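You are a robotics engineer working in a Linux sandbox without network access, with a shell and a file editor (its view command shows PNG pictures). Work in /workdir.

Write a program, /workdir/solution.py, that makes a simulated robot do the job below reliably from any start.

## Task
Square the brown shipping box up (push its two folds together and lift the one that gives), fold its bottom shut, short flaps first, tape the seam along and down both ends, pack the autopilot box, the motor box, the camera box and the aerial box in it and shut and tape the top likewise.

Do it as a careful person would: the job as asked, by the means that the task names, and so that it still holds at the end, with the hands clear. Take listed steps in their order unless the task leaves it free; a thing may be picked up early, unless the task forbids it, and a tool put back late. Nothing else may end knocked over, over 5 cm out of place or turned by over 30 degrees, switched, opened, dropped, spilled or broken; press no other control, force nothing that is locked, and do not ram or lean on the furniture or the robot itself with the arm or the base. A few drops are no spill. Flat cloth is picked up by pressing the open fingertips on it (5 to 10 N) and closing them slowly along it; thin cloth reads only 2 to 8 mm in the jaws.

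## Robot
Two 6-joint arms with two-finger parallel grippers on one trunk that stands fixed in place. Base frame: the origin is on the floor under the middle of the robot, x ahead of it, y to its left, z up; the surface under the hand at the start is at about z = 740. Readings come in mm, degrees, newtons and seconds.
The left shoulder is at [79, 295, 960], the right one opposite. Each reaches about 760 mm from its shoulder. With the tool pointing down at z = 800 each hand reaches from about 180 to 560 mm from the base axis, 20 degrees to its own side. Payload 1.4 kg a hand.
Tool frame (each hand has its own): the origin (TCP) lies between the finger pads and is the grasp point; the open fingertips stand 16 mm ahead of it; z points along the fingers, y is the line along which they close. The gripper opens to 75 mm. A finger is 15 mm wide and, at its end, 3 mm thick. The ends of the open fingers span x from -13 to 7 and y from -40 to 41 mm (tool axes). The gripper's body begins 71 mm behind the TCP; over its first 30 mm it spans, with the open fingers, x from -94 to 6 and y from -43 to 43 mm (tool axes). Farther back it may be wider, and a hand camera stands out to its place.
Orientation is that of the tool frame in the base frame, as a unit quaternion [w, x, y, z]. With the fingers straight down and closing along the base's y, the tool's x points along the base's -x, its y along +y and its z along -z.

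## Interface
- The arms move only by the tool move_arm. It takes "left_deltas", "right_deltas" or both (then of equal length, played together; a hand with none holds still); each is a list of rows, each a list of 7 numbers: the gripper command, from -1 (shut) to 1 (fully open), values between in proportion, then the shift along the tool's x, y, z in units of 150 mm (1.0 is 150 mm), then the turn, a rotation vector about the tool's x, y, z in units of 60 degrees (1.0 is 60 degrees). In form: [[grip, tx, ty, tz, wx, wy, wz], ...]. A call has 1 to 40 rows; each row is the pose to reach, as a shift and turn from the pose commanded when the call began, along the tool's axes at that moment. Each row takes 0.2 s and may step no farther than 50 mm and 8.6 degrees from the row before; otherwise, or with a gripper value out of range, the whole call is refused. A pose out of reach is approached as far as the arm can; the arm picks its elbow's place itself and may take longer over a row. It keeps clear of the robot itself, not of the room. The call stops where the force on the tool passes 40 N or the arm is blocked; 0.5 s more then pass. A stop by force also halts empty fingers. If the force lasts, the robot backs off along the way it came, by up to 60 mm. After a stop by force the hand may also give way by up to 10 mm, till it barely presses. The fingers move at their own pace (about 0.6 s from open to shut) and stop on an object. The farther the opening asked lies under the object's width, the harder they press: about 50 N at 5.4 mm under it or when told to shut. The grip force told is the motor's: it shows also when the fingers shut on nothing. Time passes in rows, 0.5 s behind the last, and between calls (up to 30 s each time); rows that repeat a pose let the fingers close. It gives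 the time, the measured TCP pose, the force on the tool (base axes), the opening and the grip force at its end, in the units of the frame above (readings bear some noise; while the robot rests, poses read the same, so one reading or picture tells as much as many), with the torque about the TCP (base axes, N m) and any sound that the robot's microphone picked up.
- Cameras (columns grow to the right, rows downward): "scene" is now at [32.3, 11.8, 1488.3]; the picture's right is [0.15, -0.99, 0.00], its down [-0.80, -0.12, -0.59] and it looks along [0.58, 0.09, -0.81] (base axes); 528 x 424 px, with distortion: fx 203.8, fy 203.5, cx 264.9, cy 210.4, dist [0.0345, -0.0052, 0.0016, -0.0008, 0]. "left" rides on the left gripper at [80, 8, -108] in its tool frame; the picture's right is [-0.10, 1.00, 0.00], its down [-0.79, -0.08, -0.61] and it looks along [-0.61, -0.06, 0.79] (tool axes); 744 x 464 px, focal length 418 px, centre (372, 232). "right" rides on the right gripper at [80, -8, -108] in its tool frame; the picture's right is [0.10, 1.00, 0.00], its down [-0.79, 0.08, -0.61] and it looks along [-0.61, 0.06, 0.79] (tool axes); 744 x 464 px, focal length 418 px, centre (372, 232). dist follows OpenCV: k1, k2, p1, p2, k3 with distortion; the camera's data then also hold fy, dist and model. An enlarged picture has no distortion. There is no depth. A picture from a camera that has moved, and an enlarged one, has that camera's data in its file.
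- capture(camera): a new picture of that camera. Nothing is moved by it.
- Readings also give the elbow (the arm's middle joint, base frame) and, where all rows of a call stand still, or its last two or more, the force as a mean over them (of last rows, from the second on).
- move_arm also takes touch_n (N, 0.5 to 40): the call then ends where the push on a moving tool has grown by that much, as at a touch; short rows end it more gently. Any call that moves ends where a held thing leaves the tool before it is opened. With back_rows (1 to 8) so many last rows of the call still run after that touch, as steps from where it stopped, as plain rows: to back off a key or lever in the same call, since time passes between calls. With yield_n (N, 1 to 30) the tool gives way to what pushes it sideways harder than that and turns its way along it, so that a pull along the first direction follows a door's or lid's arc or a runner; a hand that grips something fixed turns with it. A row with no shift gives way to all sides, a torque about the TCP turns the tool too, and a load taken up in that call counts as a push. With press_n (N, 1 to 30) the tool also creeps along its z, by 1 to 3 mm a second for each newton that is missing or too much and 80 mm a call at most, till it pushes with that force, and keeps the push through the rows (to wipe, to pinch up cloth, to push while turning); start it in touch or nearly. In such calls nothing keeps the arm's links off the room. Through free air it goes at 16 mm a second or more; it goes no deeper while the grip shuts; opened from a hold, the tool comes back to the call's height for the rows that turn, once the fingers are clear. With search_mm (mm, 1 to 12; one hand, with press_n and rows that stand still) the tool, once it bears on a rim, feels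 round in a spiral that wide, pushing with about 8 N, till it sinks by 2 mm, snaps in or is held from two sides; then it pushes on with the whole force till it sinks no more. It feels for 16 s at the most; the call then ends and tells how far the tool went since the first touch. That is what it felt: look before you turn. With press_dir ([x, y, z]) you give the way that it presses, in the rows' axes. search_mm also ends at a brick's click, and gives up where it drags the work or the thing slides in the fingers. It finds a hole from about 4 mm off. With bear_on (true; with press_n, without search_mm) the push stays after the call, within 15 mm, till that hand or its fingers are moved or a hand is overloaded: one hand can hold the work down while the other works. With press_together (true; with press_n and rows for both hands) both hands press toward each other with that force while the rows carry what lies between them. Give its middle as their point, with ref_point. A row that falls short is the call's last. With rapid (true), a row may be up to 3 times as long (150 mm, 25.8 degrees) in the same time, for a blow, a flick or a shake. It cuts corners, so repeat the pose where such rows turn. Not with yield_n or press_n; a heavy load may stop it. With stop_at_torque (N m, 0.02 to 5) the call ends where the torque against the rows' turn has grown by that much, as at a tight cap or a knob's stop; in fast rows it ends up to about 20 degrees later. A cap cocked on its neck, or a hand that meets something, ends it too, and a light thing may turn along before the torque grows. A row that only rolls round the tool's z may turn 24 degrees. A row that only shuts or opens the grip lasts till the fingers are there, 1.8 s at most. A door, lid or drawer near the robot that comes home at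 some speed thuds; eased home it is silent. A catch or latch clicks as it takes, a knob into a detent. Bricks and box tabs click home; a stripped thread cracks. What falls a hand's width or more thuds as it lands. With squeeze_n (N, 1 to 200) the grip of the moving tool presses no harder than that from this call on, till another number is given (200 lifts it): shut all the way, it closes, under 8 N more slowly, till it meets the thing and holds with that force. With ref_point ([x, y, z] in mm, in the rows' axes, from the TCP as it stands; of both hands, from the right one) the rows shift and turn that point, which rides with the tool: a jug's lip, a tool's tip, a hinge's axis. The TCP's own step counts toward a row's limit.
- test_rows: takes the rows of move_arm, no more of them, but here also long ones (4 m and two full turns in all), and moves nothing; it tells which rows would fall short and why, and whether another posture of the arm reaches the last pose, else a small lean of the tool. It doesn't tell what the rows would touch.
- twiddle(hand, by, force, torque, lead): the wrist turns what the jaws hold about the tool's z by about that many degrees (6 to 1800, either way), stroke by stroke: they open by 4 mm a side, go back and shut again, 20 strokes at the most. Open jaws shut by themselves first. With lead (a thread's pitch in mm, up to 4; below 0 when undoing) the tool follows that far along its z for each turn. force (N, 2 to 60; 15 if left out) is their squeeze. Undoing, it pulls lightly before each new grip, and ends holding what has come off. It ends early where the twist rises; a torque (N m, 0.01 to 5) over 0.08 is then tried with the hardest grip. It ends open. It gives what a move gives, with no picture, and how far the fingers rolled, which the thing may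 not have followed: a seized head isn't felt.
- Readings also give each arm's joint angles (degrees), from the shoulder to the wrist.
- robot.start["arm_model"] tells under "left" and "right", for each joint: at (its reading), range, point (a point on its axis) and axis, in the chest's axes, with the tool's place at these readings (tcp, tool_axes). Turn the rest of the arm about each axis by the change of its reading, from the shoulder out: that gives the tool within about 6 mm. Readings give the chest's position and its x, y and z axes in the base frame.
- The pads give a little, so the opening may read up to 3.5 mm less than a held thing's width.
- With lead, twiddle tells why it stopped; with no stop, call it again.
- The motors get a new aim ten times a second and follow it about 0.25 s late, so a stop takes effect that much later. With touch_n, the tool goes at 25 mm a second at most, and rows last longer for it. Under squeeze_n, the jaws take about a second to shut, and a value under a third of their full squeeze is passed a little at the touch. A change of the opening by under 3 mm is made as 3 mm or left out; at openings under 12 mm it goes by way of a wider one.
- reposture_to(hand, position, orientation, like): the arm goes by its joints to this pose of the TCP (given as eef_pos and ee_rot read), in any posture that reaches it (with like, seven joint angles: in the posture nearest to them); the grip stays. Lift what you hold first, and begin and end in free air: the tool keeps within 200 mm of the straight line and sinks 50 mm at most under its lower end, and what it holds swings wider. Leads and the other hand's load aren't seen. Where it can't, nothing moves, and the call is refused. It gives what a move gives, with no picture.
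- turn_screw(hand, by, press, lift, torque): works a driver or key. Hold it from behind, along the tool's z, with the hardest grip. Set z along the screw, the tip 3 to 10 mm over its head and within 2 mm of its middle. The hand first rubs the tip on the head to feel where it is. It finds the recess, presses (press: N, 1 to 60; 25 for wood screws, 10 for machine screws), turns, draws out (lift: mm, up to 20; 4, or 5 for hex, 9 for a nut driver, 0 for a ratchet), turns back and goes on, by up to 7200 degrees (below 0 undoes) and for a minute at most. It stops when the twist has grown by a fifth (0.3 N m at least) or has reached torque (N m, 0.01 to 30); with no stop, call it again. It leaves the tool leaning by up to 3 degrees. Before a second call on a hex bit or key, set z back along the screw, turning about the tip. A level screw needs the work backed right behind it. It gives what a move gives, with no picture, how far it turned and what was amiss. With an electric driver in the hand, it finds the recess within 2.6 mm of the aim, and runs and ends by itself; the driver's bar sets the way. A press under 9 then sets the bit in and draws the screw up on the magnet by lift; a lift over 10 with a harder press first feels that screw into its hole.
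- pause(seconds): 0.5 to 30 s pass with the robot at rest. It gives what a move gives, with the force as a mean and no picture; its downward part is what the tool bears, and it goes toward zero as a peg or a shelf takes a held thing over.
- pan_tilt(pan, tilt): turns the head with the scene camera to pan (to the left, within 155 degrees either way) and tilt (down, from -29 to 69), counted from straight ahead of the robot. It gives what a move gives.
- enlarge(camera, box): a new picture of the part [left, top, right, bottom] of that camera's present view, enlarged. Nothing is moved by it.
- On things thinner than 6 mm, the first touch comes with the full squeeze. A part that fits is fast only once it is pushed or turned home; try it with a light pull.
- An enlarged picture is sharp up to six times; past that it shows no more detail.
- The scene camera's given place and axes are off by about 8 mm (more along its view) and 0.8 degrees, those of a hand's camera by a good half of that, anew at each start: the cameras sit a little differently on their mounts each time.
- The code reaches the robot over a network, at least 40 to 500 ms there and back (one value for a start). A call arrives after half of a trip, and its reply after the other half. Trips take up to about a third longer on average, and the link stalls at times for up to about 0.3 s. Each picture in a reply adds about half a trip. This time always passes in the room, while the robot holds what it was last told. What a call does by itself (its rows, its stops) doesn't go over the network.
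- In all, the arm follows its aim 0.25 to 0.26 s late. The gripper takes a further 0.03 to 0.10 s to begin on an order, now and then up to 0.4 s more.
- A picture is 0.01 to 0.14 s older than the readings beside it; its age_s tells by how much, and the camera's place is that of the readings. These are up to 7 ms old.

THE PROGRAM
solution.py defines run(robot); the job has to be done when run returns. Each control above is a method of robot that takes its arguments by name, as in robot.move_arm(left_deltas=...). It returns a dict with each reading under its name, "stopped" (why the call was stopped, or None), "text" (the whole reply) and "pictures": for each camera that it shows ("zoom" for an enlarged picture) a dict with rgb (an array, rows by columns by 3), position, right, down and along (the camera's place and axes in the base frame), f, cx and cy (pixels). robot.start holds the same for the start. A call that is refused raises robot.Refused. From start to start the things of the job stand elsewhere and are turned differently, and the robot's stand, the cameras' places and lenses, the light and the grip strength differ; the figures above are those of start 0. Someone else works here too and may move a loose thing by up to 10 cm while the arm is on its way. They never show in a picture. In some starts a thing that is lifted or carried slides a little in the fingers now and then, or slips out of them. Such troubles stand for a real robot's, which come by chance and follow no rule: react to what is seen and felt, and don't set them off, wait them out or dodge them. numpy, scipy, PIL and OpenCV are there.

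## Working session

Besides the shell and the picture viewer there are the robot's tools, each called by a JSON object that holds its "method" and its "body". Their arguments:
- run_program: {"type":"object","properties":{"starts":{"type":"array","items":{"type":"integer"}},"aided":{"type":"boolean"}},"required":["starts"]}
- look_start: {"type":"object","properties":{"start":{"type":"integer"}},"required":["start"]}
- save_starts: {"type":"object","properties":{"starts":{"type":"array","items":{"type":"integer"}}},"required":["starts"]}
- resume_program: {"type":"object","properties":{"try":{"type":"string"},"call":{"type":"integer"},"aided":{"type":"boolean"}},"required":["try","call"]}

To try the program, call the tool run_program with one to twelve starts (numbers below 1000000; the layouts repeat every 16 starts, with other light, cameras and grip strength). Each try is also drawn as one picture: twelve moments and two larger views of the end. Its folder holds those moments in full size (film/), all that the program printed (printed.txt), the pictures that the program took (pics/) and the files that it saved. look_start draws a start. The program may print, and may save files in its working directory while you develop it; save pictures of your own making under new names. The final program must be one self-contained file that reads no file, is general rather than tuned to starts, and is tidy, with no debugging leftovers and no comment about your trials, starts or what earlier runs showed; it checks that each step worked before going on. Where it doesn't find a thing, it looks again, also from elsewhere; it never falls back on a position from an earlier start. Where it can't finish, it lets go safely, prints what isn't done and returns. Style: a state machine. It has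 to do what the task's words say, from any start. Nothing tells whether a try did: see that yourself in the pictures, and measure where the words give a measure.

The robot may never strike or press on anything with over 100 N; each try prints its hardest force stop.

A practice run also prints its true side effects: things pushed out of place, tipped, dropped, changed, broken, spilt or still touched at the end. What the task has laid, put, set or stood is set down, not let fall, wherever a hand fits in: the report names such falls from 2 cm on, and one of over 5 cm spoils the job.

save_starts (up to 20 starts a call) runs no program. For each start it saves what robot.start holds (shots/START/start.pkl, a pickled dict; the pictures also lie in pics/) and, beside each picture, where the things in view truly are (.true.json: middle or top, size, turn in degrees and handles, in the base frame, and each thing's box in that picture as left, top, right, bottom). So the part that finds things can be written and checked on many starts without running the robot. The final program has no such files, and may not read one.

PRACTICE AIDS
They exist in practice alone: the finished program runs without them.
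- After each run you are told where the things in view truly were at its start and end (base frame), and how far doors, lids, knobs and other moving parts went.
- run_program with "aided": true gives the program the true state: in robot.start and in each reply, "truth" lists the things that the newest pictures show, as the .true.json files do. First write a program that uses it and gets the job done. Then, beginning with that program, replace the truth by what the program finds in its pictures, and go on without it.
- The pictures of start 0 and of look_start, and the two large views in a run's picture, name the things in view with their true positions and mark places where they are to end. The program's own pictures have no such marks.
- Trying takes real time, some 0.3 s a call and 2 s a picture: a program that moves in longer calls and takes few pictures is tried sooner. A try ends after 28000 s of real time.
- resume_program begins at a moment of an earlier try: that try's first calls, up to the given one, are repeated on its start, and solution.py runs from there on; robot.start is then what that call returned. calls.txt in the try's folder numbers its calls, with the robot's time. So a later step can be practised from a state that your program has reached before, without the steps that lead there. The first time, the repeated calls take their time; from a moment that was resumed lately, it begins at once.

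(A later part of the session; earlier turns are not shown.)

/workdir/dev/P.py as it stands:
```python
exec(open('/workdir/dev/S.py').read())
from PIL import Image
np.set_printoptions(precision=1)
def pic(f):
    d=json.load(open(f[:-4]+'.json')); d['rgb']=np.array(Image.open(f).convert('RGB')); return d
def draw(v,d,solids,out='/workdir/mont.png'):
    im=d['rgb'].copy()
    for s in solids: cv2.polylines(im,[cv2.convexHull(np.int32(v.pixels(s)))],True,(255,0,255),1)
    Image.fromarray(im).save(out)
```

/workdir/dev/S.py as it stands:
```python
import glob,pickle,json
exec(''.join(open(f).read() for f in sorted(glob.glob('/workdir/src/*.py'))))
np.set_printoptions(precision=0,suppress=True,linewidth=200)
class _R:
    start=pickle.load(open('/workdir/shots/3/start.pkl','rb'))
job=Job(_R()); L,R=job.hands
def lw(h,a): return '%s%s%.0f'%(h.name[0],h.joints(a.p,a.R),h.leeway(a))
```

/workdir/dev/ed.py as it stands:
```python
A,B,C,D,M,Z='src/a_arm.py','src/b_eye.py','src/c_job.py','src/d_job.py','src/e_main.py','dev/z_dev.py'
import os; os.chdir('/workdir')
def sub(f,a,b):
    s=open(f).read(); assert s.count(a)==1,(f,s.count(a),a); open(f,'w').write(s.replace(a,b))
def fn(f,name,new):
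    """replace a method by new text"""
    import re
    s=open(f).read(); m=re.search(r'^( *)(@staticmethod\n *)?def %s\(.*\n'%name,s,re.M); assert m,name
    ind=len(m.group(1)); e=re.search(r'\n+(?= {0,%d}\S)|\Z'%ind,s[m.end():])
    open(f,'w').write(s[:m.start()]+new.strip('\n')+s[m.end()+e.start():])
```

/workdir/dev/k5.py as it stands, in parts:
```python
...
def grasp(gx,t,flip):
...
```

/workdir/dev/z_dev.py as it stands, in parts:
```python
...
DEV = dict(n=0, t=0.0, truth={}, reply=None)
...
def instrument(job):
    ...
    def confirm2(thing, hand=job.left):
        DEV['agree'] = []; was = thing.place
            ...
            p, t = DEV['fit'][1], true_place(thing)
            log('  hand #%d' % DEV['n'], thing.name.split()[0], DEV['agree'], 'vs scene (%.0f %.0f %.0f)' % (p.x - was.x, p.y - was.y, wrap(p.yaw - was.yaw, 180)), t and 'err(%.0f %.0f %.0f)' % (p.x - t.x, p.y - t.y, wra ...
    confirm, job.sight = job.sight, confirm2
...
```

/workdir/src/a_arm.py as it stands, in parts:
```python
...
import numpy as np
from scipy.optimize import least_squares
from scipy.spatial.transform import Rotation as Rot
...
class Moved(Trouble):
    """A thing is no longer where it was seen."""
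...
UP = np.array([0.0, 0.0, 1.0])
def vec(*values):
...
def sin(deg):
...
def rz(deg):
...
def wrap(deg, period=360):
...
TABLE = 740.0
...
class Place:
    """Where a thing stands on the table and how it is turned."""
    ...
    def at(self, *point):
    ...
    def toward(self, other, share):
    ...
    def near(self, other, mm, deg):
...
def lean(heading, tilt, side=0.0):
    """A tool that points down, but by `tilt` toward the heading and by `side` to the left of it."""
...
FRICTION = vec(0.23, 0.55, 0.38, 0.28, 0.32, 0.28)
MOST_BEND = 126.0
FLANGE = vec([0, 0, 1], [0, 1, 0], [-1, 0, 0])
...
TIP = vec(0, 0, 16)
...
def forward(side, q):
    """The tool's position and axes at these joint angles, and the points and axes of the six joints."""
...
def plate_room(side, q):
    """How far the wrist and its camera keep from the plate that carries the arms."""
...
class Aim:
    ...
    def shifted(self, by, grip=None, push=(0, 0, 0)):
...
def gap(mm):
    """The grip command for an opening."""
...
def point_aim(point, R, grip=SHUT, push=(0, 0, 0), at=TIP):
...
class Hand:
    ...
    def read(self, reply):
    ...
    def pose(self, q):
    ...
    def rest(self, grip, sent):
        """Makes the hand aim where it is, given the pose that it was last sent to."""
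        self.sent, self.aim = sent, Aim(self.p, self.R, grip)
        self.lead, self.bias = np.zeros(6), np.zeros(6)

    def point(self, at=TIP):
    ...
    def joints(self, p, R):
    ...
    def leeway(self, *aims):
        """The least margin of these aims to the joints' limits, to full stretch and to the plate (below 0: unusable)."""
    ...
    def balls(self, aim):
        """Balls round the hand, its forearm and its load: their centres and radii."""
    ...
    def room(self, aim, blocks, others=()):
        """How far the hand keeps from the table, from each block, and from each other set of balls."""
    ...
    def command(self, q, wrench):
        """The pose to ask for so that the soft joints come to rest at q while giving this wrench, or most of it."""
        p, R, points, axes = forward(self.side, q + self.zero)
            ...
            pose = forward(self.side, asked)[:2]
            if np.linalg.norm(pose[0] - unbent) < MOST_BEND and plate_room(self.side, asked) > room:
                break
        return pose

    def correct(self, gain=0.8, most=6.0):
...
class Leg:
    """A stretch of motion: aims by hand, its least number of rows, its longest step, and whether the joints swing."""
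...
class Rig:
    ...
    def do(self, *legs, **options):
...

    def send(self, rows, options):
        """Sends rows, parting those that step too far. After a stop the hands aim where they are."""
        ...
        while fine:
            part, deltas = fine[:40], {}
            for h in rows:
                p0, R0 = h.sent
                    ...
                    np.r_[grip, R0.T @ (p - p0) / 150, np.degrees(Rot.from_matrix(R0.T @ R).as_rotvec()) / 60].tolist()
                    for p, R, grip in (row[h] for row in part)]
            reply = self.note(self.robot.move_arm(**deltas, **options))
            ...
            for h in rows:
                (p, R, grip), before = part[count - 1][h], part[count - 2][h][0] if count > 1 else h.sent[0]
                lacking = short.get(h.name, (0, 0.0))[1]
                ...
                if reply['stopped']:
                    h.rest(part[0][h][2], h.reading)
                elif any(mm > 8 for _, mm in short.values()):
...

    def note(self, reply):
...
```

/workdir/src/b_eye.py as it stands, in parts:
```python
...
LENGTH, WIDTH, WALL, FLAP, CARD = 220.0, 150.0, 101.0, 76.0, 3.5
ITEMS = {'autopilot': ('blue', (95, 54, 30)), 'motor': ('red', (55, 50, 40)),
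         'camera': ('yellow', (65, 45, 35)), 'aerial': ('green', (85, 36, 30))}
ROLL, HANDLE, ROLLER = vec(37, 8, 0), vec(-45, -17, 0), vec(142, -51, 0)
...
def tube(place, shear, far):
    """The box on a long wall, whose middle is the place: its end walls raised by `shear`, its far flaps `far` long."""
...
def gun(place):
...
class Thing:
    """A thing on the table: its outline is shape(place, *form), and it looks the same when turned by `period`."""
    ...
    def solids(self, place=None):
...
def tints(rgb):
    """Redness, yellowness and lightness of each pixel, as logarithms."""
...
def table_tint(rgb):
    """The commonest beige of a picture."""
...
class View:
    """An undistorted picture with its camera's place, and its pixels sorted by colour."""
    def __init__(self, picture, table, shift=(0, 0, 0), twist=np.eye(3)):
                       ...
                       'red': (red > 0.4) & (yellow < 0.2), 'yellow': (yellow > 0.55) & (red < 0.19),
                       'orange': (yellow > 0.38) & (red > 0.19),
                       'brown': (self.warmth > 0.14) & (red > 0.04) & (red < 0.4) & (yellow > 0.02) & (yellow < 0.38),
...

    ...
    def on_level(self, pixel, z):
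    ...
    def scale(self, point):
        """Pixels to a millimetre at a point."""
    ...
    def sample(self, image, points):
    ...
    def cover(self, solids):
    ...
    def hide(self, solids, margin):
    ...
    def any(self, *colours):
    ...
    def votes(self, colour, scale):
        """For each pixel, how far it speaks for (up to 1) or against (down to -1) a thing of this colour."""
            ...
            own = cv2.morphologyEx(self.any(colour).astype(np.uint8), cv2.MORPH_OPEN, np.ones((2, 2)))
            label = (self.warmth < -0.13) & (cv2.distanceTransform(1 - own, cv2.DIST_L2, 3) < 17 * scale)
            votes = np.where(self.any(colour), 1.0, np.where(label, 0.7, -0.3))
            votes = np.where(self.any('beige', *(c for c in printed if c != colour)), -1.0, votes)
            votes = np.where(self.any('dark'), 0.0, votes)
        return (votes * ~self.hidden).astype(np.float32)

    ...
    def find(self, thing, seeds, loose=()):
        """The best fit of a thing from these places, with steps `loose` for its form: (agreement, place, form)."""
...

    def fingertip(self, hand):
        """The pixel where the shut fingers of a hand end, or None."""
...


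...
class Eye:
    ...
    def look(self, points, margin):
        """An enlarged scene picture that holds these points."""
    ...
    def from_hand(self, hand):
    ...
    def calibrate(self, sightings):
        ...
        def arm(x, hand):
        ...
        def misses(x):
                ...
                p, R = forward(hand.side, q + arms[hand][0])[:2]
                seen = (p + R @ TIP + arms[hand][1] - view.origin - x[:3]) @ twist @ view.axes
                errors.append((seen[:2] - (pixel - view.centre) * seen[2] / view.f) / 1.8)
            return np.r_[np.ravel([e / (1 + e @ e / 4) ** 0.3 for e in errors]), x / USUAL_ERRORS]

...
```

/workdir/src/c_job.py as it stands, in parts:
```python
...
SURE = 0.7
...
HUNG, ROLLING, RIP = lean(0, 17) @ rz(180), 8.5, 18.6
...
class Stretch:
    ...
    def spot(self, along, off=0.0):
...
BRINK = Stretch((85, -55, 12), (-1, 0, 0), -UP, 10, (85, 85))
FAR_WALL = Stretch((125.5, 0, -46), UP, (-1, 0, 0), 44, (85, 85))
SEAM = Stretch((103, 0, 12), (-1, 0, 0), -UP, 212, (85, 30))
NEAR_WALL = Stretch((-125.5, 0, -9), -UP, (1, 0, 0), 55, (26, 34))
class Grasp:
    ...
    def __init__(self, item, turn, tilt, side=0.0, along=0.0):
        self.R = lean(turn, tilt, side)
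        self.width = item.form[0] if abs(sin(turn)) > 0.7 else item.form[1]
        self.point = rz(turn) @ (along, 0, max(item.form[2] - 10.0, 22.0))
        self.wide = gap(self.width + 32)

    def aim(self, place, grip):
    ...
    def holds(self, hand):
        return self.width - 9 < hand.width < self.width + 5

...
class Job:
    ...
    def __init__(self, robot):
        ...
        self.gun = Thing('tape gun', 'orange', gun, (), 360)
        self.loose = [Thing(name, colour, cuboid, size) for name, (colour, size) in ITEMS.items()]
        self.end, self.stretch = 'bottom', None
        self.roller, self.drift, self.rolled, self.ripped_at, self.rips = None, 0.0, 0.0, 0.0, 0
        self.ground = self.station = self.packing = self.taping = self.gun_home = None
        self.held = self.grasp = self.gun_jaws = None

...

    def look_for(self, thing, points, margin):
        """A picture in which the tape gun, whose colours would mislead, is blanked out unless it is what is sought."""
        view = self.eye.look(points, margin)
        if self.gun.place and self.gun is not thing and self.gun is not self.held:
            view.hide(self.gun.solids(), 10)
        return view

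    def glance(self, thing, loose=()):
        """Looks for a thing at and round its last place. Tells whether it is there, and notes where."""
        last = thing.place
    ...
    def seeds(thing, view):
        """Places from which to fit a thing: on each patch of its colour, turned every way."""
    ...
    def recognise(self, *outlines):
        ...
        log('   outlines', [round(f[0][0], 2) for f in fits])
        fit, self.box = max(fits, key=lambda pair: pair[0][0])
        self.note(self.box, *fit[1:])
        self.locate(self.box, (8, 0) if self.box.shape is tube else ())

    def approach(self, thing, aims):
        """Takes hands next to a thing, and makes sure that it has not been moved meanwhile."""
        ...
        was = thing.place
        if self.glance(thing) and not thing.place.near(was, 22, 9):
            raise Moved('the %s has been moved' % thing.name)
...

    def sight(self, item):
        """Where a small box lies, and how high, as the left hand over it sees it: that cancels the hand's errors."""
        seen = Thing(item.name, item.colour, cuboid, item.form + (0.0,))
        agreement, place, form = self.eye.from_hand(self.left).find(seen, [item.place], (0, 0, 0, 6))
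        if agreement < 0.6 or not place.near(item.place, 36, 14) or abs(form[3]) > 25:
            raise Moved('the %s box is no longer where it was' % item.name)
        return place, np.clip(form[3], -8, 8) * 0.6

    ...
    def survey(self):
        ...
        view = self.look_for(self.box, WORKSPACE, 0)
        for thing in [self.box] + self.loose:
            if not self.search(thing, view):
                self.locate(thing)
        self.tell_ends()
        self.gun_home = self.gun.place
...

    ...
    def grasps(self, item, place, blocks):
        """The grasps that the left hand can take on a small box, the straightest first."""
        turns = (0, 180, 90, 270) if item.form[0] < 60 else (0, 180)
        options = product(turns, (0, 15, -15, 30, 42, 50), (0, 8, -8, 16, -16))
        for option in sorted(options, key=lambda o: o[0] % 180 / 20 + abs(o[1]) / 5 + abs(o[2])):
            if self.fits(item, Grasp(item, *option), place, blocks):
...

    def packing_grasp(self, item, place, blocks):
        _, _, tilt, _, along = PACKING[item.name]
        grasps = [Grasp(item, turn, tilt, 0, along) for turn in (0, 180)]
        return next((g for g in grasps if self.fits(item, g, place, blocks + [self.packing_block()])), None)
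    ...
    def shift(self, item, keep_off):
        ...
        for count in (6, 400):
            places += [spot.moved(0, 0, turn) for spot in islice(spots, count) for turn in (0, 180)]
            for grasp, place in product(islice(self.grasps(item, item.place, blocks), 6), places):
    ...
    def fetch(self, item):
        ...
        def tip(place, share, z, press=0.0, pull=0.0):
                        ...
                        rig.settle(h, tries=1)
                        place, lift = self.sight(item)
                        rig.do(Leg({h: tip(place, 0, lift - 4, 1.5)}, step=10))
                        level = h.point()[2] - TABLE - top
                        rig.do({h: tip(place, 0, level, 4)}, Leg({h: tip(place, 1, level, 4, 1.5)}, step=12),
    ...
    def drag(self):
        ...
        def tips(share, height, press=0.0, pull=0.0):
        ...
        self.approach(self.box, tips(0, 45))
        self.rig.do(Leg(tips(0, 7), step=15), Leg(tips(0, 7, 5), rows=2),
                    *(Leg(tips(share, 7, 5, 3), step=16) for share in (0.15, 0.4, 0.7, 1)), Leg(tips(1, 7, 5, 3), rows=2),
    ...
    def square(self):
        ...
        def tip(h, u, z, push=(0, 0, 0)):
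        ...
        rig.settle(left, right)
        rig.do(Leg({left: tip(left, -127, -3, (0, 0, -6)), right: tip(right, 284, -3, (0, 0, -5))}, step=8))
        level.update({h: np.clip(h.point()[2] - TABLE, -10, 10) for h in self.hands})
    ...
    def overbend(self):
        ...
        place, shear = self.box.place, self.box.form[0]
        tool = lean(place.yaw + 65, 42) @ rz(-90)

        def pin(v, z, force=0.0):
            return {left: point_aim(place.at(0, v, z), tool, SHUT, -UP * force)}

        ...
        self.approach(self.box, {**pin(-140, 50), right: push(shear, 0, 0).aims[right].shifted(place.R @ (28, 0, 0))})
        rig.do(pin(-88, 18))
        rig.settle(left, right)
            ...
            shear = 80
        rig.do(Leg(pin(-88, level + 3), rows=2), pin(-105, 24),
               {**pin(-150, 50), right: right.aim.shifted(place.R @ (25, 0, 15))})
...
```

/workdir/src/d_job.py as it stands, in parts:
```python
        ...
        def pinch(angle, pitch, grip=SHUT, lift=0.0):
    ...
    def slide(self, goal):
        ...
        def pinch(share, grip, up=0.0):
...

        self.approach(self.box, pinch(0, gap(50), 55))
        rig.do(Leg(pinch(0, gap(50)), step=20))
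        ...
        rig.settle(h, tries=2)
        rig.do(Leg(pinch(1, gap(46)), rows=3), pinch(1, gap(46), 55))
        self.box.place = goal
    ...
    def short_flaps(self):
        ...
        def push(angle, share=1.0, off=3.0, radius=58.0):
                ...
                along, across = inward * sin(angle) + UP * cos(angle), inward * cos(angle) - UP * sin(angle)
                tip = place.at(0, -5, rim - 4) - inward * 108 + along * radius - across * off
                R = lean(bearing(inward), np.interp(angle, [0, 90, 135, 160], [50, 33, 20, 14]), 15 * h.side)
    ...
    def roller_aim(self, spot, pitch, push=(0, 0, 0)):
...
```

```bash
cd /workdir; cat > dev/t3.py <<'E'
exec(open('/workdir/dev/P.py').read())
ims=[]
for f in ('runs/067_start10/pics/070_left.png',sorted(glob.glob('runs/067_start15/pics/*left.png'))[3],sorted(glob.glob('runs/067_start6/pics/*left.png'))[1]):
    d=pic(f); v=View(d,table_tint(d['rgb'])); vt=v.votes('yellow',2.0)
    ims.append(np.vstack([d['rgb'],np.dstack([np.uint8((vt+1)*127)]*3)]))
Image.fromarray(np.hstack(ims)).resize((1500,624)).save('mont.png')
E
python3 dev/t3.py
```

```text
(no output)
```

View /workdir/mont.png

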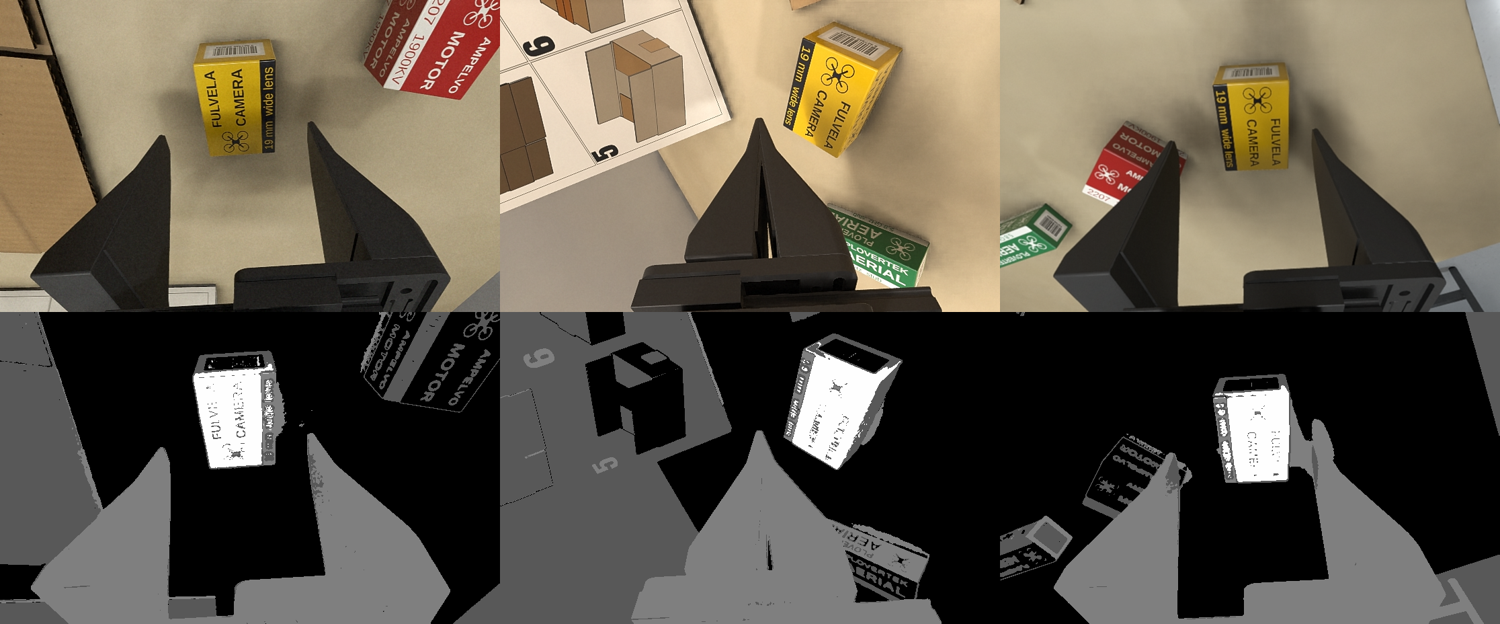

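```bash
cd /workdir; python3 - <<'E'
exec(open('/workdir/dev/ed.py').read())
sub(B,'''            label = (self.warmth < -0.13) & (cv2.distanceTransform(1 - own, cv2.DIST_L2, 3) < 17 * scale)
            votes = np.where(self.any(colour), 1.0, np.where(label, 0.7, -0.3))
            votes = np.where(self.any('beige', *(c for c in printed if c != colour)), -1.0, votes)
            votes = np.where(self.any('dark'), 0.0, votes)
''','''            near = cv2.distanceTransform(1 - own, cv2.DIST_L2, 3) < 20 * scale
            label = near & ((self.warmth < -0.13) | self.any('orange') & (colour == 'yellow'))
            votes = np.where(self.any(colour), 1.0, np.where(label, 0.7, -0.3))
            votes = np.where(self.any('beige', *(c for c in printed if c != colour)), -1.0, votes)
            votes = np.where(self.any('dark'), 0.0, votes)
            votes = np.where(binary_fill_holes(votes > 0), np.maximum(votes, 0.7), votes)
''')
sub(A,"from scipy.optimize","from scipy.ndimage import binary_fill_holes\nfrom scipy.optimize")
sub(B,"seen = (p + R @ TIP + arms[hand][1]","seen = (p + R @ (1, 2 * hand.side, 15) + arms[hand][1]")
sub(B,"seen[2] / view.f) / 1.8)","seen[2] / view.f) / 1.5)")
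E
cat > dev/t3.py <<'E'
exec(open('/workdir/dev/P.py').read())
ims=[]
for f in ('runs/067_start10/pics/070_left.png',sorted(glob.glob('runs/067_start15/pics/*left.png'))[3],sorted(glob.glob('runs/067_start6/pics/*left.png'))[1]):
    d=pic(f); v=View(d,table_tint(d['rgb'])); vt=v.votes('yellow',2.0)
    ims.append(np.dstack([np.uint8((vt+1)*127)]*3))
    it=Thing('c','yellow',cuboid,(65,45,35,0.)); sp=v.on_level(np.argwhere(v.any('yellow'))[:,::-1].mean(axis=0),770)
    r=v.find(it,[Place(*sp[:2],a) for a in (0,45,90,135)],(0,0,0,6)); print(r[0],r[1].p,r[2])
Image.fromarray(np.hstack(ims)).resize((1200,250)).save('mont.png')
E
python3 dev/t3.py
```

```text
0.9403539436311995 [440.6 114.  740. ] (np.float64(65.0), np.float64(45.0), np.float64(35.0), np.float64(-25.08))
0.9504849412965799 [659.   57.1 740. ] (np.float64(65.0), np.float64(45.0), np.float64(35.0), np.float64(-34.5))
0.9354350567465322 [319.9 135.2 740. ] (np.float64(65.0), np.float64(45.0), np.float64(35.0), np.float64(-27.179999999999993))
```

View /workdir/mont.png

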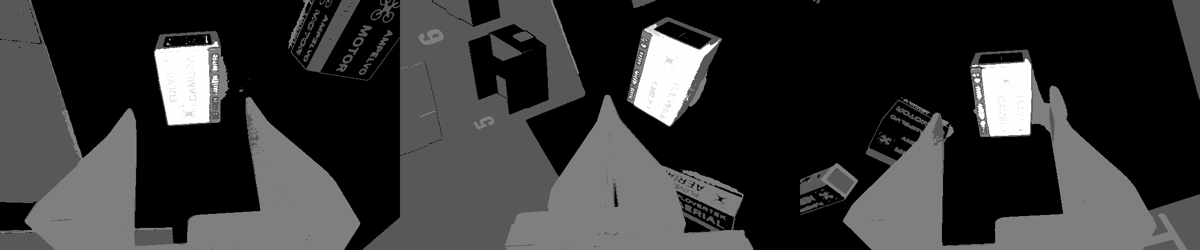

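```bash
cd /workdir; cat > dev/t3.py <<'E'
exec(open('/workdir/dev/P.py').read())
for f in ('runs/067_start10/pics/070_left.png',sorted(glob.glob('runs/067_start15/pics/*left.png'))[3],sorted(glob.glob('runs/067_start6/pics/*left.png'))[1]):
    d=pic(f); t=table_tint(d['rgb']); v=View(d,t); T=tints(d['rgb'])-t; ys,xs=np.nonzero(v.any('yellow')); x=int(np.median(xs[ys<ys.min()+45]))
    y0=ys[xs==x].min(); print(*['%.2f,%.2f|'%tuple(T[y,x,:2]) for y in range(y0-40,y0+6,3)])
E
python3 dev/t3.py
```

```text
-0.01,-0.01| -0.01,-0.01| 0.00,-0.01| 0.02,-0.02| 0.01,0.00| 0.10,0.39| 0.09,0.21| -0.01,-0.07| -0.01,-0.05| -0.01,-0.06| -0.02,-0.05| -0.01,-0.08| -0.02,-0.04| 0.14,0.47| 0.15,0.69| 0.12,0.95|
0.01,0.00| 0.01,0.00| 0.03,0.07| 0.13,0.42| 0.14,0.45| 0.11,0.28| 0.01,-0.02| -0.01,-0.07| -0.01,-0.08| -0.01,-0.07| -0.01,-0.06| -0.01,-0.08| 0.01,-0.02| 0.15,0.50| 0.18,0.73| 0.18,0.86|
0.01,-0.01| 0.00,-0.00| 0.01,-0.01| -0.00,-0.01| -0.00,-0.01| 0.02,0.04| 0.11,0.35| 0.01,0.02| -0.02,-0.06| -0.02,-0.07| -0.03,-0.08| -0.02,-0.08| 0.01,0.03| 0.14,0.50| 0.16,0.83| 0.12,0.73|
```

```bash
cd /workdir; python3 - <<'E'
exec(open('/workdir/dev/ed.py').read())
sub(B,"self.any('orange') & (colour == 'yellow'))","self.any('straw') & (colour == 'yellow'))")
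sub(B,"""'orange': (yellow > 0.38) & (red > 0.19),""","""'orange': (yellow > 0.38) & (red > 0.19), 'straw': (yellow > 0.28) & (red < yellow / 2),""")

# rig: let a push grow over several calls
sub(A,'''            if np.linalg.norm(pose[0] - unbent) < MOST_BEND and plate_room(self.side, asked) > room:
                break
        return pose
''','''            bend = np.linalg.norm(pose[0] - unbent)
            if bend < MOST_BEND and plate_room(self.side, asked) > room:
                break
        return pose + (bend,)
''')
sub(A,'''"""The pose to ask for so that the soft joints come to rest at q while giving this wrench, or most of it."""''',
 '''"""The pose to ask for, and how far off it lies, for the soft joints to give (most of) a wrench at q."""''')
sub(A,"MOST_BEND = 126.0","MOST_BEND, MOST_GROWTH = 126.0, 27.0")
sub(A,"        self.lead, self.bias = np.zeros(6), np.zeros(6)\n","        self.lead, self.bias, self.bend = np.zeros(6), np.zeros(6), 0.0\n")
sub(A,'''            part, deltas = fine[:40], {}
''','''            part, deltas = fine[:self.at_once(fine)], {}
''')
sub(A,"for p, R, grip in (row[h] for row in part)]","for p, R, _, grip in (row[h] for row in part)]")
sub(A,"(p, R, grip), before = part[count - 1][h]","(p, R, h.bend, grip), before = part[count - 1][h]")
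sub(A,"h.rest(part[0][h][2], h.reading)","h.rest(part[0][h][3], h.reading)")
sub(A,'''    def send(self, rows, options):''','''    @staticmethod
    def at_once(rows):
        """How many rows make a call: a push that grows much within one would be taken for a blocked arm."""
        count = 40
        for h in rows[0]:
            bends = vec(h.bend, *(row[h][2] for row in rows))
            count = min(count, *np.flatnonzero(bends - np.minimum.accumulate(bends) > MOST_GROWTH) - 1, 40)
        return max(count, 1)

    def send(self, rows, options):''')

# items
sub(B,"'motor': ('red', (55, 50, 40))","'motor': ('red', (53, 53, 40))")
sub(C,"self.loose = [Thing(name, colour, cuboid, size) for name, (colour, size) in ITEMS.items()]",
 "self.loose = [Thing(name, colour, cuboid, size, 90 if size[0] == size[1] else 180)\n                      for name, (colour, size) in ITEMS.items()]")
sub(C,"        self.width = item.form[0] if abs(sin(turn)) > 0.7 else item.form[1]\n","        self.width = item.form[1]\n")
sub(C,"self.width - 9 < hand.width < self.width + 5","self.width - 10 < hand.width < self.width + 5")
sub(C,'''        turns = (0, 180, 90, 270) if item.form[0] < 60 else (0, 180)
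        options = product(turns, (0,''','''        options = product(range(0, 360, item.period), (0,''')
sub(C,"key=lambda o: o[0] % 180 / 20 + abs(o[1]) / 5 + abs(o[2])","key=lambda o: abs(o[1]) / 5 + abs(o[2])")
sub(C,"along) for turn in (0, 180)]","along) for turn in range(0, 360, item.period)]")
sub(C,"islice(spots, count) for turn in (0, 180)]","islice(spots, count) for turn in range(0, 360, item.period)]")
fn(C,'sight','''    def sight(self, item):
        """Where a small box lies, going by the camera of the left hand over it as well."""
        agreement, place, _ = self.eye.from_hand(self.left).find(item, [item.place])
        if agreement < 0.6 or not place.near(item.place, 24, 14):
            raise Moved('the %s box is no longer where it was' % item.name)
        return item.place.toward(place, 0.6)
''')
sub(C,'''                        place, lift = self.sight(item)
                        rig.do(Leg({h: tip(place, 0, lift - 4, 1.5)}, step=10))''','''                        place = self.sight(item)
                        rig.do({h: tip(place, 0, 14)}, Leg({h: tip(place, 0, -4, 1.5)}, step=5))''')
sub(C,'''        place, lift = self.sight(item)
        down = grasp.aim(place, grasp.wide).shifted(UP * lift)
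''','''        down = grasp.aim(self.sight(item), grasp.wide)
''')
sub(Z,", 'dz', np.round(DEV['fit'][2][3:]))",")")
sub(Z,"wrap(p.yaw - t.yaw, 180)))\n    confirm","wrap(p.yaw - t.yaw, thing.period)))\n    confirm")

# short flaps, slide, overbend, landings
sub(D,"place.at(0, -5, rim - 4)","place.at(0, 27, rim - 4)")
sub(D,"self.approach(self.box, pinch(0, gap(50), 55))","self.approach(self.box, pinch(0, gap(50), 62))")
sub(D,"pinch(1, gap(46), 55))","pinch(1, gap(46), 72))")
sub(C,"tool = lean(place.yaw + 65, 42) @ rz(-90)","tool = lean(place.yaw + 75, 47) @ rz(78)")
s=open(C).read()
s=s.replace("pin(-88,","pin(-105,").replace("pin(-105, 24)","pin(-115, 24)").replace("place.at(0, v, z), tool","place.at(5, v, z), tool").replace("pin(-105, level, 11)","pin(-105, level, 9)").replace("Leg(pin(-105, -6, 2), step=8)","Leg(pin(-105, -4, 2), step=5)")
s=s.replace("right: tip(right, 284, -3, (0, 0, -5))}, step=8))","right: tip(right, 284, -3, (0, 0, -5))}, step=4))")
s=s.replace("self.rig.do(Leg(tips(0, 7), step=15), Leg(tips(0, 7, 5), rows=2),","self.rig.do(tips(0, 22), Leg(tips(0, 7), step=5), Leg(tips(0, 7, 5), rows=3),")
open(C,'w').write(s)
E
cat > dev/t3.py <<'E'
exec(open('/workdir/dev/P.py').read())
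for f in ('runs/067_start10/pics/070_left.png',sorted(glob.glob('runs/067_start15/pics/*left.png'))[3],sorted(glob.glob('runs/067_start6/pics/*left.png'))[1]):
    d=pic(f); v=View(d,table_tint(d['rgb'])); vt=v.votes('yellow',2.0)
    it=Thing('c','yellow',cuboid,(65,45,35,0.)); sp=v.on_level(np.argwhere(v.any('yellow'))[:,::-1].mean(axis=0),770)
    r=v.find(it,[Place(*sp[:2],a) for a in (0,45,90,135)],(0,0,0,6)); print(r[0],r[1].p,r[2][3])
E
python3 dev/t3.py; grep -n "outlines" -A3 runs/067_start12/log.txt | cut -c1-200 | head -20
```

```text
0.994080548793981 [424.9 116.7 740. ] -6.0
0.9907018473961094 [638.   44.9 740. ] -12.0
0.9922613384078656 [312.  122.2 740. ] -10.8
67: outlines [np.float64(0.62), np.float64(0.68), np.float64(0.84), np.float64(0.66), np.float64(0.67)]
68- see #65 shipping ok [0.83] (467 -28 268) [44 76] err(-1 4 -1) 
69-== overbend #65 t104
70- .overbend:1209 #66 t110 L[327 -25 791] e[0 -1 1] r1 F[-2 2 2] w0 R[433 -280 834] e[-2 0 0] r0 F[-3 0 1] w0 
--
84: outlines [np.float64(0.62), np.float64(0.69), np.float64(0.78), np.float64(0.71), np.float64(0.74)]
85- see #85 shipping ok [0.79, 0.79] (488 -24 349) [42 76] err(-13 16 -90) leftW=92
86-== overbend #85 t150
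87-!! Trouble the left hand finds no way to [456 -171 802] [('overbend', 1209), ('approach', 875), ('travel', 790), ('travel', 381), ('route', 284)]
--
94: outlines [np.float64(0.63), np.float64(0.7), np.float64(0.78), np.float64(0.73), np.float64(0.63)]
95- see #91 shipping ok [0.79, 0.79] (488 -24 349) [42 76] err(-13 16 -90) leftW=92
96-== overbend #91 t159
97-!! Trouble the left hand finds no way to [456 -171 802] [('overbend', 1209), ('approach', 875), ('travel', 790), ('travel', 381), ('route', 284)]
--
104: outlines [np.float64(0.62), np.float64(0.69), np.float64(0.78), np.float64(0.73), np.float64(0.62)]
105- see #97 shipping ok [0.79, 0.79] (485 -24 350) [43 76] err(-16 16 -89) leftW=92
106-== overbend #97 t167
107-!! Trouble the left hand finds no way to [454 -170 802] [('overbend', 1209), ('approach', 875), ('travel', 790), ('travel', 381), ('route', 284)]
--
```

```bash
cd /workdir; cat > dev/pn.py <<'E'
"""pn.py TRY CALL -> picture files taken at that call"""
import sys,glob,json,re
t,c=sys.argv[1],int(sys.argv[2])
calls=[l.split() for l in open(f'/workdir/runs/{t}/calls.txt') if l[0].isdigit()]
k=sum(1 for l in calls if int(l[0])<=c and l[3] in ('enlarge','capture'))
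P=sorted(f for f in glob.glob(f'/workdir/runs/{t}/pics/*.png') if '/000_' not in f)
print(P[k-1])
E
f=$(python3 dev/pn.py 067_start12 85); echo $f; cat > dev/t3.py <<E
exec(open('/workdir/dev/P.py').read())
d=pic('$f'); w=pic('runs/067_start12/pics/002_scene.png'); v=View(d,table_tint(w['rgb'])); vt=v.votes('brown',1)
b=Thing('b','brown',tube,(90.,76.),360); r=v.find(b,[Place(500,-40,-90)],(8,0)); print(r[0],r[1].p,r[1].yaw,r[2])
draw(v,d,tube(r[1],*r[2])); a=np.array(Image.open('mont.png')); Image.fromarray(np.hstack([a,np.dstack([np.uint8((vt+1)*127)]*3)])).save('mont.png')
E
python3 dev/t3.py
```

```text
/workdir/runs/067_start12/pics/106_zoom.png
0.7859788849786997 [483.5 -56.7 740. ] -102.47999999999999 (np.float64(98.48), np.float64(76.0))
```

View /workdir/mont.png

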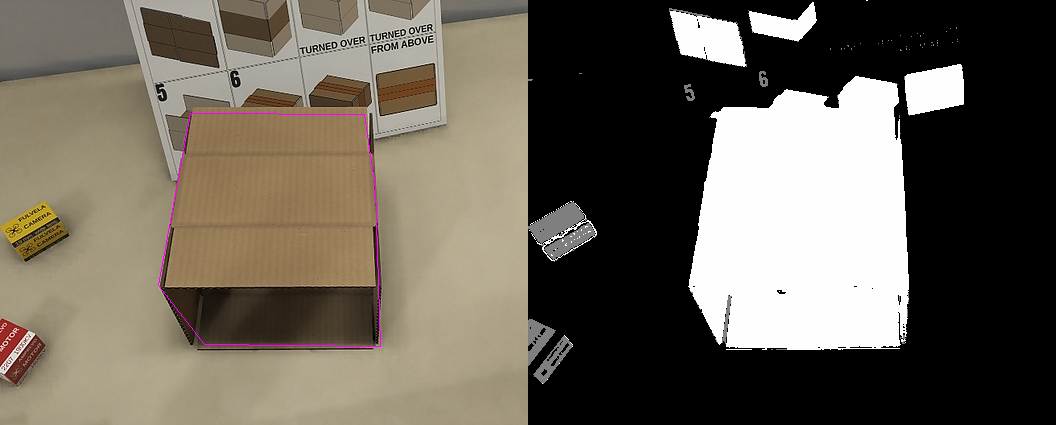

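```bash
cd /workdir; python3 - <<'E'
exec(open('/workdir/dev/ed.py').read())
fn(C,'look_for','''    def look_for(self, thing, points, margin):
        """A picture in which the tape gun and other things whose colours would mislead are blanked out."""
        view = self.eye.look(points, margin)
        if self.gun.place and self.gun is not thing and self.gun is not self.held:
            view.hide(self.gun.solids(), 10)
        if self.decoys and thing in (self.box, self.gun):
            view.hide(self.decoys, 3)
        return view
''')
fn(C,'glance','''    def glance(self, thing, loose=(), lead=-1.0):
        """Looks for a thing round its last place, and notes a place that suits it well, and better by `lead`."""
        last = thing.place
        view = self.look_for(thing, np.concatenate(thing.solids()), 115)
        fit = view.find(thing, [last], loose)
        if fit[0] < 0.8 or not fit[1].near(last, 20, 12):
            other = view.find(thing, self.seeds(thing, view), loose)
            fit = other if other[0] > fit[0] + 0.06 else fit
        found = fit[0] >= max(SURE, view.agreement(view.votes(thing.colour, view.scale(last.p)), thing.solids()) + lead)
        if found:
            self.note(thing, *fit[1:])
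        return found
''')
sub(C,"if self.glance(thing) and not thing.place.near(was, 22, 9):","if self.glance(thing, lead=0.1) and not thing.place.near(was, 18, 8):")
sub(C,"        fit, self.box = max(fits, key=lambda pair: pair[0][0])\n","        fit, self.box = max(fits, key=lambda pair: pair[0][0] - (abs(wrap(pair[0][1].yaw - pair[1].place.yaw, 180)) > 45) / 5)\n")
sub(C,"self.ground = self.station","self.decoys = self.ground = self.station")
sub(C,'''        for thing in [self.box] + self.loose:
            ground |= view.sample(cv2.dilate(view.cover(thing.solids()), np.ones((9, 9), np.uint8)), grid) > 0.5
        self.ground = cv2.medianBlur(ground.astype(np.uint8), 5)
''','''        things = cv2.dilate(view.cover([s for t in [self.box] + self.loose for s in t.solids()]), np.ones((9, 9), np.uint8))
        self.ground = cv2.medianBlur((ground | (view.sample(things, grid) > 0.5)).astype(np.uint8), 5)
        self.decoys = view.patches(view.any('brown', 'orange') & ~view.hidden & (things == 0))
''')
sub(B,'''    def fingertip(self, hand):''','''    def patches(self, mask):
        """The outlines of a mask's larger patches, as they would lie on the table."""
        outlines = cv2.findContours(mask.astype(np.uint8), cv2.RETR_EXTERNAL, cv2.CHAIN_APPROX_SIMPLE)[0]
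        return [np.array([self.on_level(pixel, TABLE) for pixel in cv2.convexHull(outline)[:, 0]])
                for outline in outlines if 25 < cv2.contourArea(outline) < 1500]

    def fingertip(self, hand):''')
E
cat > dev/t3.py <<'E'
exec(open('/workdir/dev/P.py').read())
ims=[]
for t,c in (('070_start1',31),('070_start6',31),('070_start14',31)):
    import subprocess; f=subprocess.check_output(['python3','dev/pn.py',t,str(c)]).decode().strip()
    d=pic(f); w=pic(f'runs/{t}/pics/002_scene.png'); v=View(d,table_tint(w['rgb'])); P=v.patches(v.any('brown','orange')); print(len(P))
    draw(v,d,P); ims.append(np.array(Image.open('mont.png')))
Image.fromarray(np.hstack(ims)).save('mont.png')
E
python3 dev/t3.py
cat > dev/t2.py <<'E'
exec(open('/workdir/dev/G.py').read())
job.roller=(ROLLER - HANDLE) @ HUNG
parts = vec([*ROLL, 50], [*ROLLER, 20], [105, -30, 0, 30], [-140, -17, 0, 20], [-95, -17, 0, 20]); 
for rim,places in ((177,[(450,-50,-33),(435,-45,-33),(435,-45,-39),(435,-45,-27),(465,-50,-33)]),(104.5,[(450,-115,-36),(435,-110,-36),(435,-110,-30),(435,-110,-42),(465,-115,-36)])):
  for pl in places:
    pl=job.box.place=Place(*pl); job.box.form=(rim,90,90,90)
    A=[job.roller_aim(s,p)[R] for s,p in [((-145,0,26),26),NEAR_WALL.spot(0,22),NEAR_WALL.spot(0),NEAR_WALL.spot(45),NEAR_WALL.spot(55),((-125,0,-55),58),((-125,0,-55),70),((-152,0,-45),50),((-152,0,45),45)]]
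    out=[]
    for u,v,hd,tilt in ((15,30,-42,34),(30,50,-42,40),(40,55,-25,45)):
        pin=[point_aim(pl.at(u,v,rim+z),lean(pl.yaw+hd,tilt)) for z in (0,45)]
        out.append('| %.0f %s'%(L.leeway(*pin),np.round([L.room(pin[0],[],[R.balls(a)])[1] for a in A[2:]])))
    print(rim,pl.x,pl.yaw,np.round([plate_room(-1,R.joints(a.p,a.R)) for a in A]),'%.0f'%R.leeway(*A),*out)
E
python3 dev/t2.py; grep -n "meet" runs/067_start13/log.txt | cut -c1-250 | head -5
```

```text
8
9
11
177 450 -33 [170. 135. 136. 102.  98. 150. 167. 141. 222.] 36 | 4 [103. 123. 121.  73.  65.  77.  31.] | 5 [111. 131. 131.  89.  82.  89.  45.] | 12 [107. 127. 126.  81.  76.  86.  41.]
177 435 -33 [170. 135. 135. 100.  96. 145. 160. 138. 221.] 36 | 7 [110. 130. 128.  78.  67.  83.  36.] | 8 [118. 138. 138.  93.  85.  96.  50.] | 15 [113. 132. 131.  84.  77.  91.  45.]
177 435 -39 [170. 135. 135. 101.  96. 144. 159. 139. 221.] 32 | 5 [ 97. 115. 112.  57.  55.  63.  17.] | 5 [102. 122. 120.  70.  74.  75.  29.] | 12 [ 96. 115. 113.  72.  64.  68.  23.]
177 435 -27 [170. 135. 135. 100.  96. 145. 162. 138. 221.] 29 | 8 [126. 147. 146.  96.  80. 104.  58.] | 11 [136. 157. 157. 109.  97. 117.  73.] | 17 [131. 152. 151.  96.  80. 112.  69.]
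177 465 -33 [171. 136. 138. 105. 102. 156. 175. 144. 224.] 37 | 2 [ 94. 114. 113.  66.  61.  69.  24.] | 3 [103. 123. 123.  82.  78.  81.  40.] | 9 [100. 120. 119.  78.  73.  80.  35.]
104.5 450 -36 [ 98.  63.  64.  32.  30.  87. 107.  71. 150.] 20 | 2 [119. 139. 137.  88.  73.  92.  46.] | 4 [129. 150. 149. 104.  92. 108.  61.] | 10 [129. 149. 148.  93.  78. 106.  60.]
104.5 435 -36 [ 98.  63.  63.  28.  24.  78.  98.  67. 149.] 21 | 5 [130. 150. 148.  94.  77. 101.  55.] | 7 [139. 160. 158. 109.  96. 115.  69.] | 13 [137. 156. 155.  96.  78. 112.  66.]
104.5 435 -30 [ 98.  63.  63.  28.  24.  79.  99.  66. 149.] 13 | 7 [148. 169. 167. 106.  90. 123.  76.] | 9 [159. 180. 180. 121. 107. 139.  92.] | 15 [153. 169. 168. 108.  82. 125.  89.]
104.5 435 -42 [ 98.  63.  63.  29.  26.  79.  97.  68. 149.] 26 | 3 [114. 132. 129.  74.  64.  79.  34.] | 4 [120. 140. 138.  88.  83.  92.  46.] | 11 [119. 137. 136.  83.  74.  90.  44.]
104.5 465 -36 [ 99.  64.  68.  40.  38.  96. 118.  77. 153.] 19 | 0 [107. 128. 126.  79.  68.  83.  37.] | 1 [118. 139. 139.  97.  87.  98.  54.] | 8 [121. 141. 140.  89.  78.  99.  53.]
291: TEXT #361 right hand out of reach, approached as far as the arm can: row 3 (row 3: the arm would meet the robot's body; short by 4.0 mm and 0.0 degrees)
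293: TEXT #362 right hand out of reach, approached as far as the arm can: row 1 (row 1: the arm would meet the robot's body; short by 3.0 mm and 0.0 degrees)
302: TEXT #383 right hand out of reach, approached as far as the arm can: row 4 (row 4: the arm would meet the other arm; short by 15.0 mm and 1.0 degrees)
```

View /workdir/mont.png

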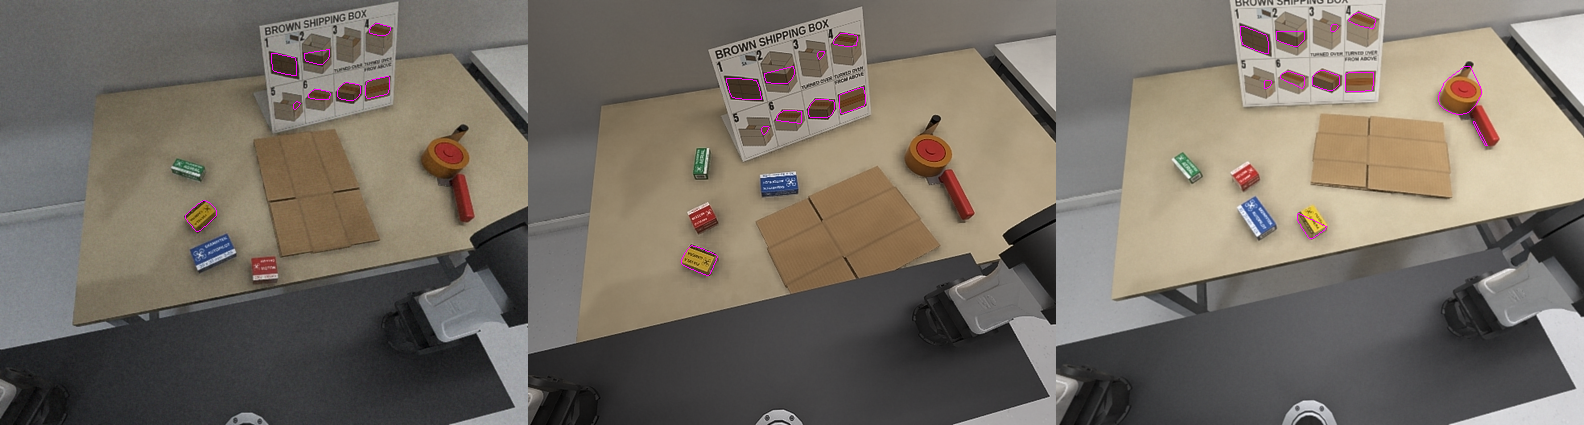

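```bash
cd /workdir; sed -n 276,303p runs/067_start13/log.txt | cut -c1-200; cat > dev/t2.py <<'E'
exec(open('/workdir/dev/G.py').read())
job.roller=(ROLLER - HANDLE) @ HUNG
for pl,dr in (((450,-50,-33),0),((430,-45,-33),27)):
  job.box.place=Place(*pl); job.box.form=(177,90,90,90); job.drift=dr
  for s,p in (NEAR_WALL.spot(0,22),NEAR_WALL.spot(40)):
    a=job.roller_aim(s,p)[R]; c,r=R.balls(a); q=R.joints(a.p,a.R); print(q,'tcp',a.p,'cam',c[3],'body',c[0],c[1],'swivel',c[-4],'wrist',c[-3],'elbow',forward(-1,q)[2][2])
E
python3 dev/t2.py
```

```text
 roll #312 s37 e [13 -2 0] d9 F [4 3 6] !rip 
 roll #316 s58 e [12 -2 0] d9 F [4 3 5] !rip 
 roll #320 s80 e [10 -2 0] d9 F [3 2 6] !rip 
 .tape_seam:1595 #321 t531 L[348 168 1002] e[-2 1 6] r0 F[1 -1 0] w0 
 .withdraw:793 #322 t534 L[304 415 996] e[-1 0 -2] r0 F[-2 -1 -2] w0 
 roll #328 s102 e [0 -3 -2] d18 F [1 1 5] !rip seek
 roll #332 s114 e [8 -2 1] d18 F [2 3 6] !rip 
 roll #336 s137 e [5 -6 0] d18 F [1 1 5] !rip 
 roll #344 s161 e [-3 2 0] d27 F [1 1 5] !rip seek
 roll #349 s174 e [9 -4 0] d27 F [0 1 6] !rip 
 roll #352 s191 e [7 -8 0] d27 F [0 0 6] !rip 
== tape_end #357 t567
 .tape_end:1608 #358 t568 R[321 55 949] e[1 0 4] r0 F[0 -1 -4] w22 
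 .tape_end:1609 #359 t572 L[457 -27 963] e[-2 -1 0] r0 F[-4 4 -2] w0 
 .tape_end:1610 #360 t575 L[453 -24 914] e[-5 3 -5] r1 F[1 -1 14] w0 
 TEXT #361 right hand out of reach, approached as far as the arm can: row 3 (row 3: the arm would meet the robot's body; short by 4.0 mm and 0.0 degrees)
 .land:1540 #361 t576 R[321 54 913] e[3 -3 4] r1 F[0 0 -2] w22 
 TEXT #362 right hand out of reach, approached as far as the arm can: row 1 (row 1: the arm would meet the robot's body; short by 3.0 mm and 0.0 degrees)
 roll #364 s-7 e [14 -8 7] d27 F [-10 3 -5] !rip land
 .land:1540 #365 t581 R[322 53 914] e[3 -4 5] r1 F[0 -5 -4] w22 
 roll #368 s-2 e [2 0 2] d27 F [-10 2 -6] land
 roll #375 s15 e [1 2 1] d36 F [-12 2 -5] seek
 roll #376 s13 e [0 1 4] d18 F [-9 1 -2] !rip seek
 roll #380 s28 e [0 5 8] d18 F [-11 2 -4] !rip 
 .tape_end:1616 #381 t599 R[337 47 887] e[4 9 9] r2 F[-5 3 -6] w22 
 .tape_end:1616 #382 t600 R[338 48 889] e[6 11 11] r1 F[-4 5 -6] w22 !snap 
 TEXT #383 right hand out of reach, approached as far as the arm can: row 4 (row 4: the arm would meet the other arm; short by 15.0 mm and 1.0 degrees)
 .tape_end:1617 #383 t602 L[458 -26 914] e[0 0 -50] r1 F[-1 1 14] w0 R[311 59 918] e[2 8 -45] r4 F[0 2 -5] w22 
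[ 92.   8. 131. -37. 140. -56.] tcp [ 198.  114. 1022.] cam [ 163.  -14. 1002.] body [  98.   81. 1054.] [  55.   40. 1061.] swivel [  50.   36. 1062.] wrist [  52.  -37. 1076.] elbow [  58. -243. 1221.]
[ 87.   9. 137. -44. 134. -53.] tcp [223.  98. 992.] cam [186. -30. 969.] body [ 124.   63. 1028.] [  81.   22. 1035.] swivel [  77.   18. 1036.] wrist [  73.  -54. 1051.] elbow [  63. -241. 1221.]
[ 92.  13. 124. -36. 140. -56.] tcp [ 193.  141. 1022.] cam [ 157.   13. 1002.] body [  93.  108. 1054.] [  49.   67. 1061.] swivel [  45.   63. 1062.] wrist [  48.   -9. 1077.] elbow [  57. -219. 1217.]
[ 88.  14. 131. -43. 135. -53.] tcp [217. 125. 992.] cam [181.  -2. 969.] body [ 119.   91. 1028.] [  76.   50. 1035.] swivel [  72.   46. 1036.] wrist [  69.  -27. 1052.] elbow [  63. -217. 1216.]
```

```bash
cd /workdir; cat > dev/t2.py <<'E'
exec(open('/workdir/dev/G.py').read())
job.roller=(ROLLER - HANDLE) @ HUNG
def mast(a):
    P=forward(-1,R.joints(a.p,a.R))[2]; pts=np.r_[np.linspace(P[3],P[4],5),np.linspace(P[2],P[3],8),[a.p+a.R@(-44,0,-130)]]; return np.hypot(pts[:,0]+20,pts[:,1]).min()-68
job.box.place=Place(430,-45,-33); job.box.form=(177,90,90,90); job.drift=27; print('ref',mast(job.roller_aim(*NEAR_WALL.spot(0,22))[R])); job.drift=0
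for rim,y in ((177,-50),(177,-80),(104.5,-115)):
  for x in (440,465):
    for yaw in (-28,-34,-40):
        pl=job.box.place=Place(x,y,yaw); job.box.form=(rim,90,90,90)
        far=min(R.leeway(job.roller_aim(*s)[R]) for s in (FAR_WALL.spot(0,22),FAR_WALL.spot(44),((152,0,30),85),BRINK.spot(0,45),SEAM.spot(100)))
        print(rim,y,x,yaw,'%.0f'%far,[np.round([mast(job.roller_aim(s,p)[R]) for s in ((-145,0,26),(-147.5,0,-9),(-140,0,-9),(-125.5,0,-9))]) for p in (26,33)],round(mast(job.roller_aim((-109,0,12),30)[R])))
E
python3 dev/t2.py
```

```text
ref -0.5387786069606477
177 -50 440 -28 7 [array([-12., -14.,  -7.,   6.]), array([ 7.,  4., 11., 25.])] 32
177 -50 440 -34 11 [array([-3., -4.,  1., 12.]), array([13., 11., 16., 28.])] 33
177 -50 440 -40 15 [array([ 9.,  7., 11., 20.]), array([21., 19., 24., 34.])] 39
177 -50 465 -28 3 [array([13., 11., 18., 31.]), array([32., 29., 36., 50.])] 57
177 -50 465 -34 7 [array([20., 18., 23., 34.]), array([35., 33., 39., 50.])] 56
177 -50 465 -40 11 [array([29., 27., 32., 40.]), array([41., 39., 44., 53.])] 58
177 -80 440 -28 7 [array([-4., -6.,  1., 16.]), array([16., 14., 21., 36.])] 43
177 -80 440 -34 11 [array([-4., -5.,  0., 12.]), array([12., 10., 17., 29.])] 36
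177 -80 440 -40 15 [array([ 8.,  6., 11., 21.]), array([22., 20., 25., 35.])] 41
177 -80 465 -28 3 [array([19., 16., 24., 38.]), array([39., 36., 44., 58.])] 66
177 -80 465 -34 7 [array([20., 18., 24., 37.]), array([37., 35., 42., 54.])] 61
177 -80 465 -40 11 [array([29., 27., 32., 42.]), array([43., 41., 47., 57.])] 63
104.5 -115 440 -28 14 [array([18., 16., 23., 37.]), array([38., 35., 42., 56.])] 64
104.5 -115 440 -34 19 [array([-0., -3.,  5., 19.]), array([20., 17., 25., 39.])] 46
104.5 -115 440 -40 23 [array([ 7.,  6., 11., 22.]), array([23., 21., 27., 38.])] 44
104.5 -115 465 -28 10 [array([36., 34., 41., 56.]), array([56., 54., 61., 76.])] 83
104.5 -115 465 -34 15 [array([24., 21., 28., 42.]), array([43., 41., 48., 62.])] 69
104.5 -115 465 -40 19 [array([31., 29., 35., 46.]), array([46., 45., 50., 62.])] 68
```

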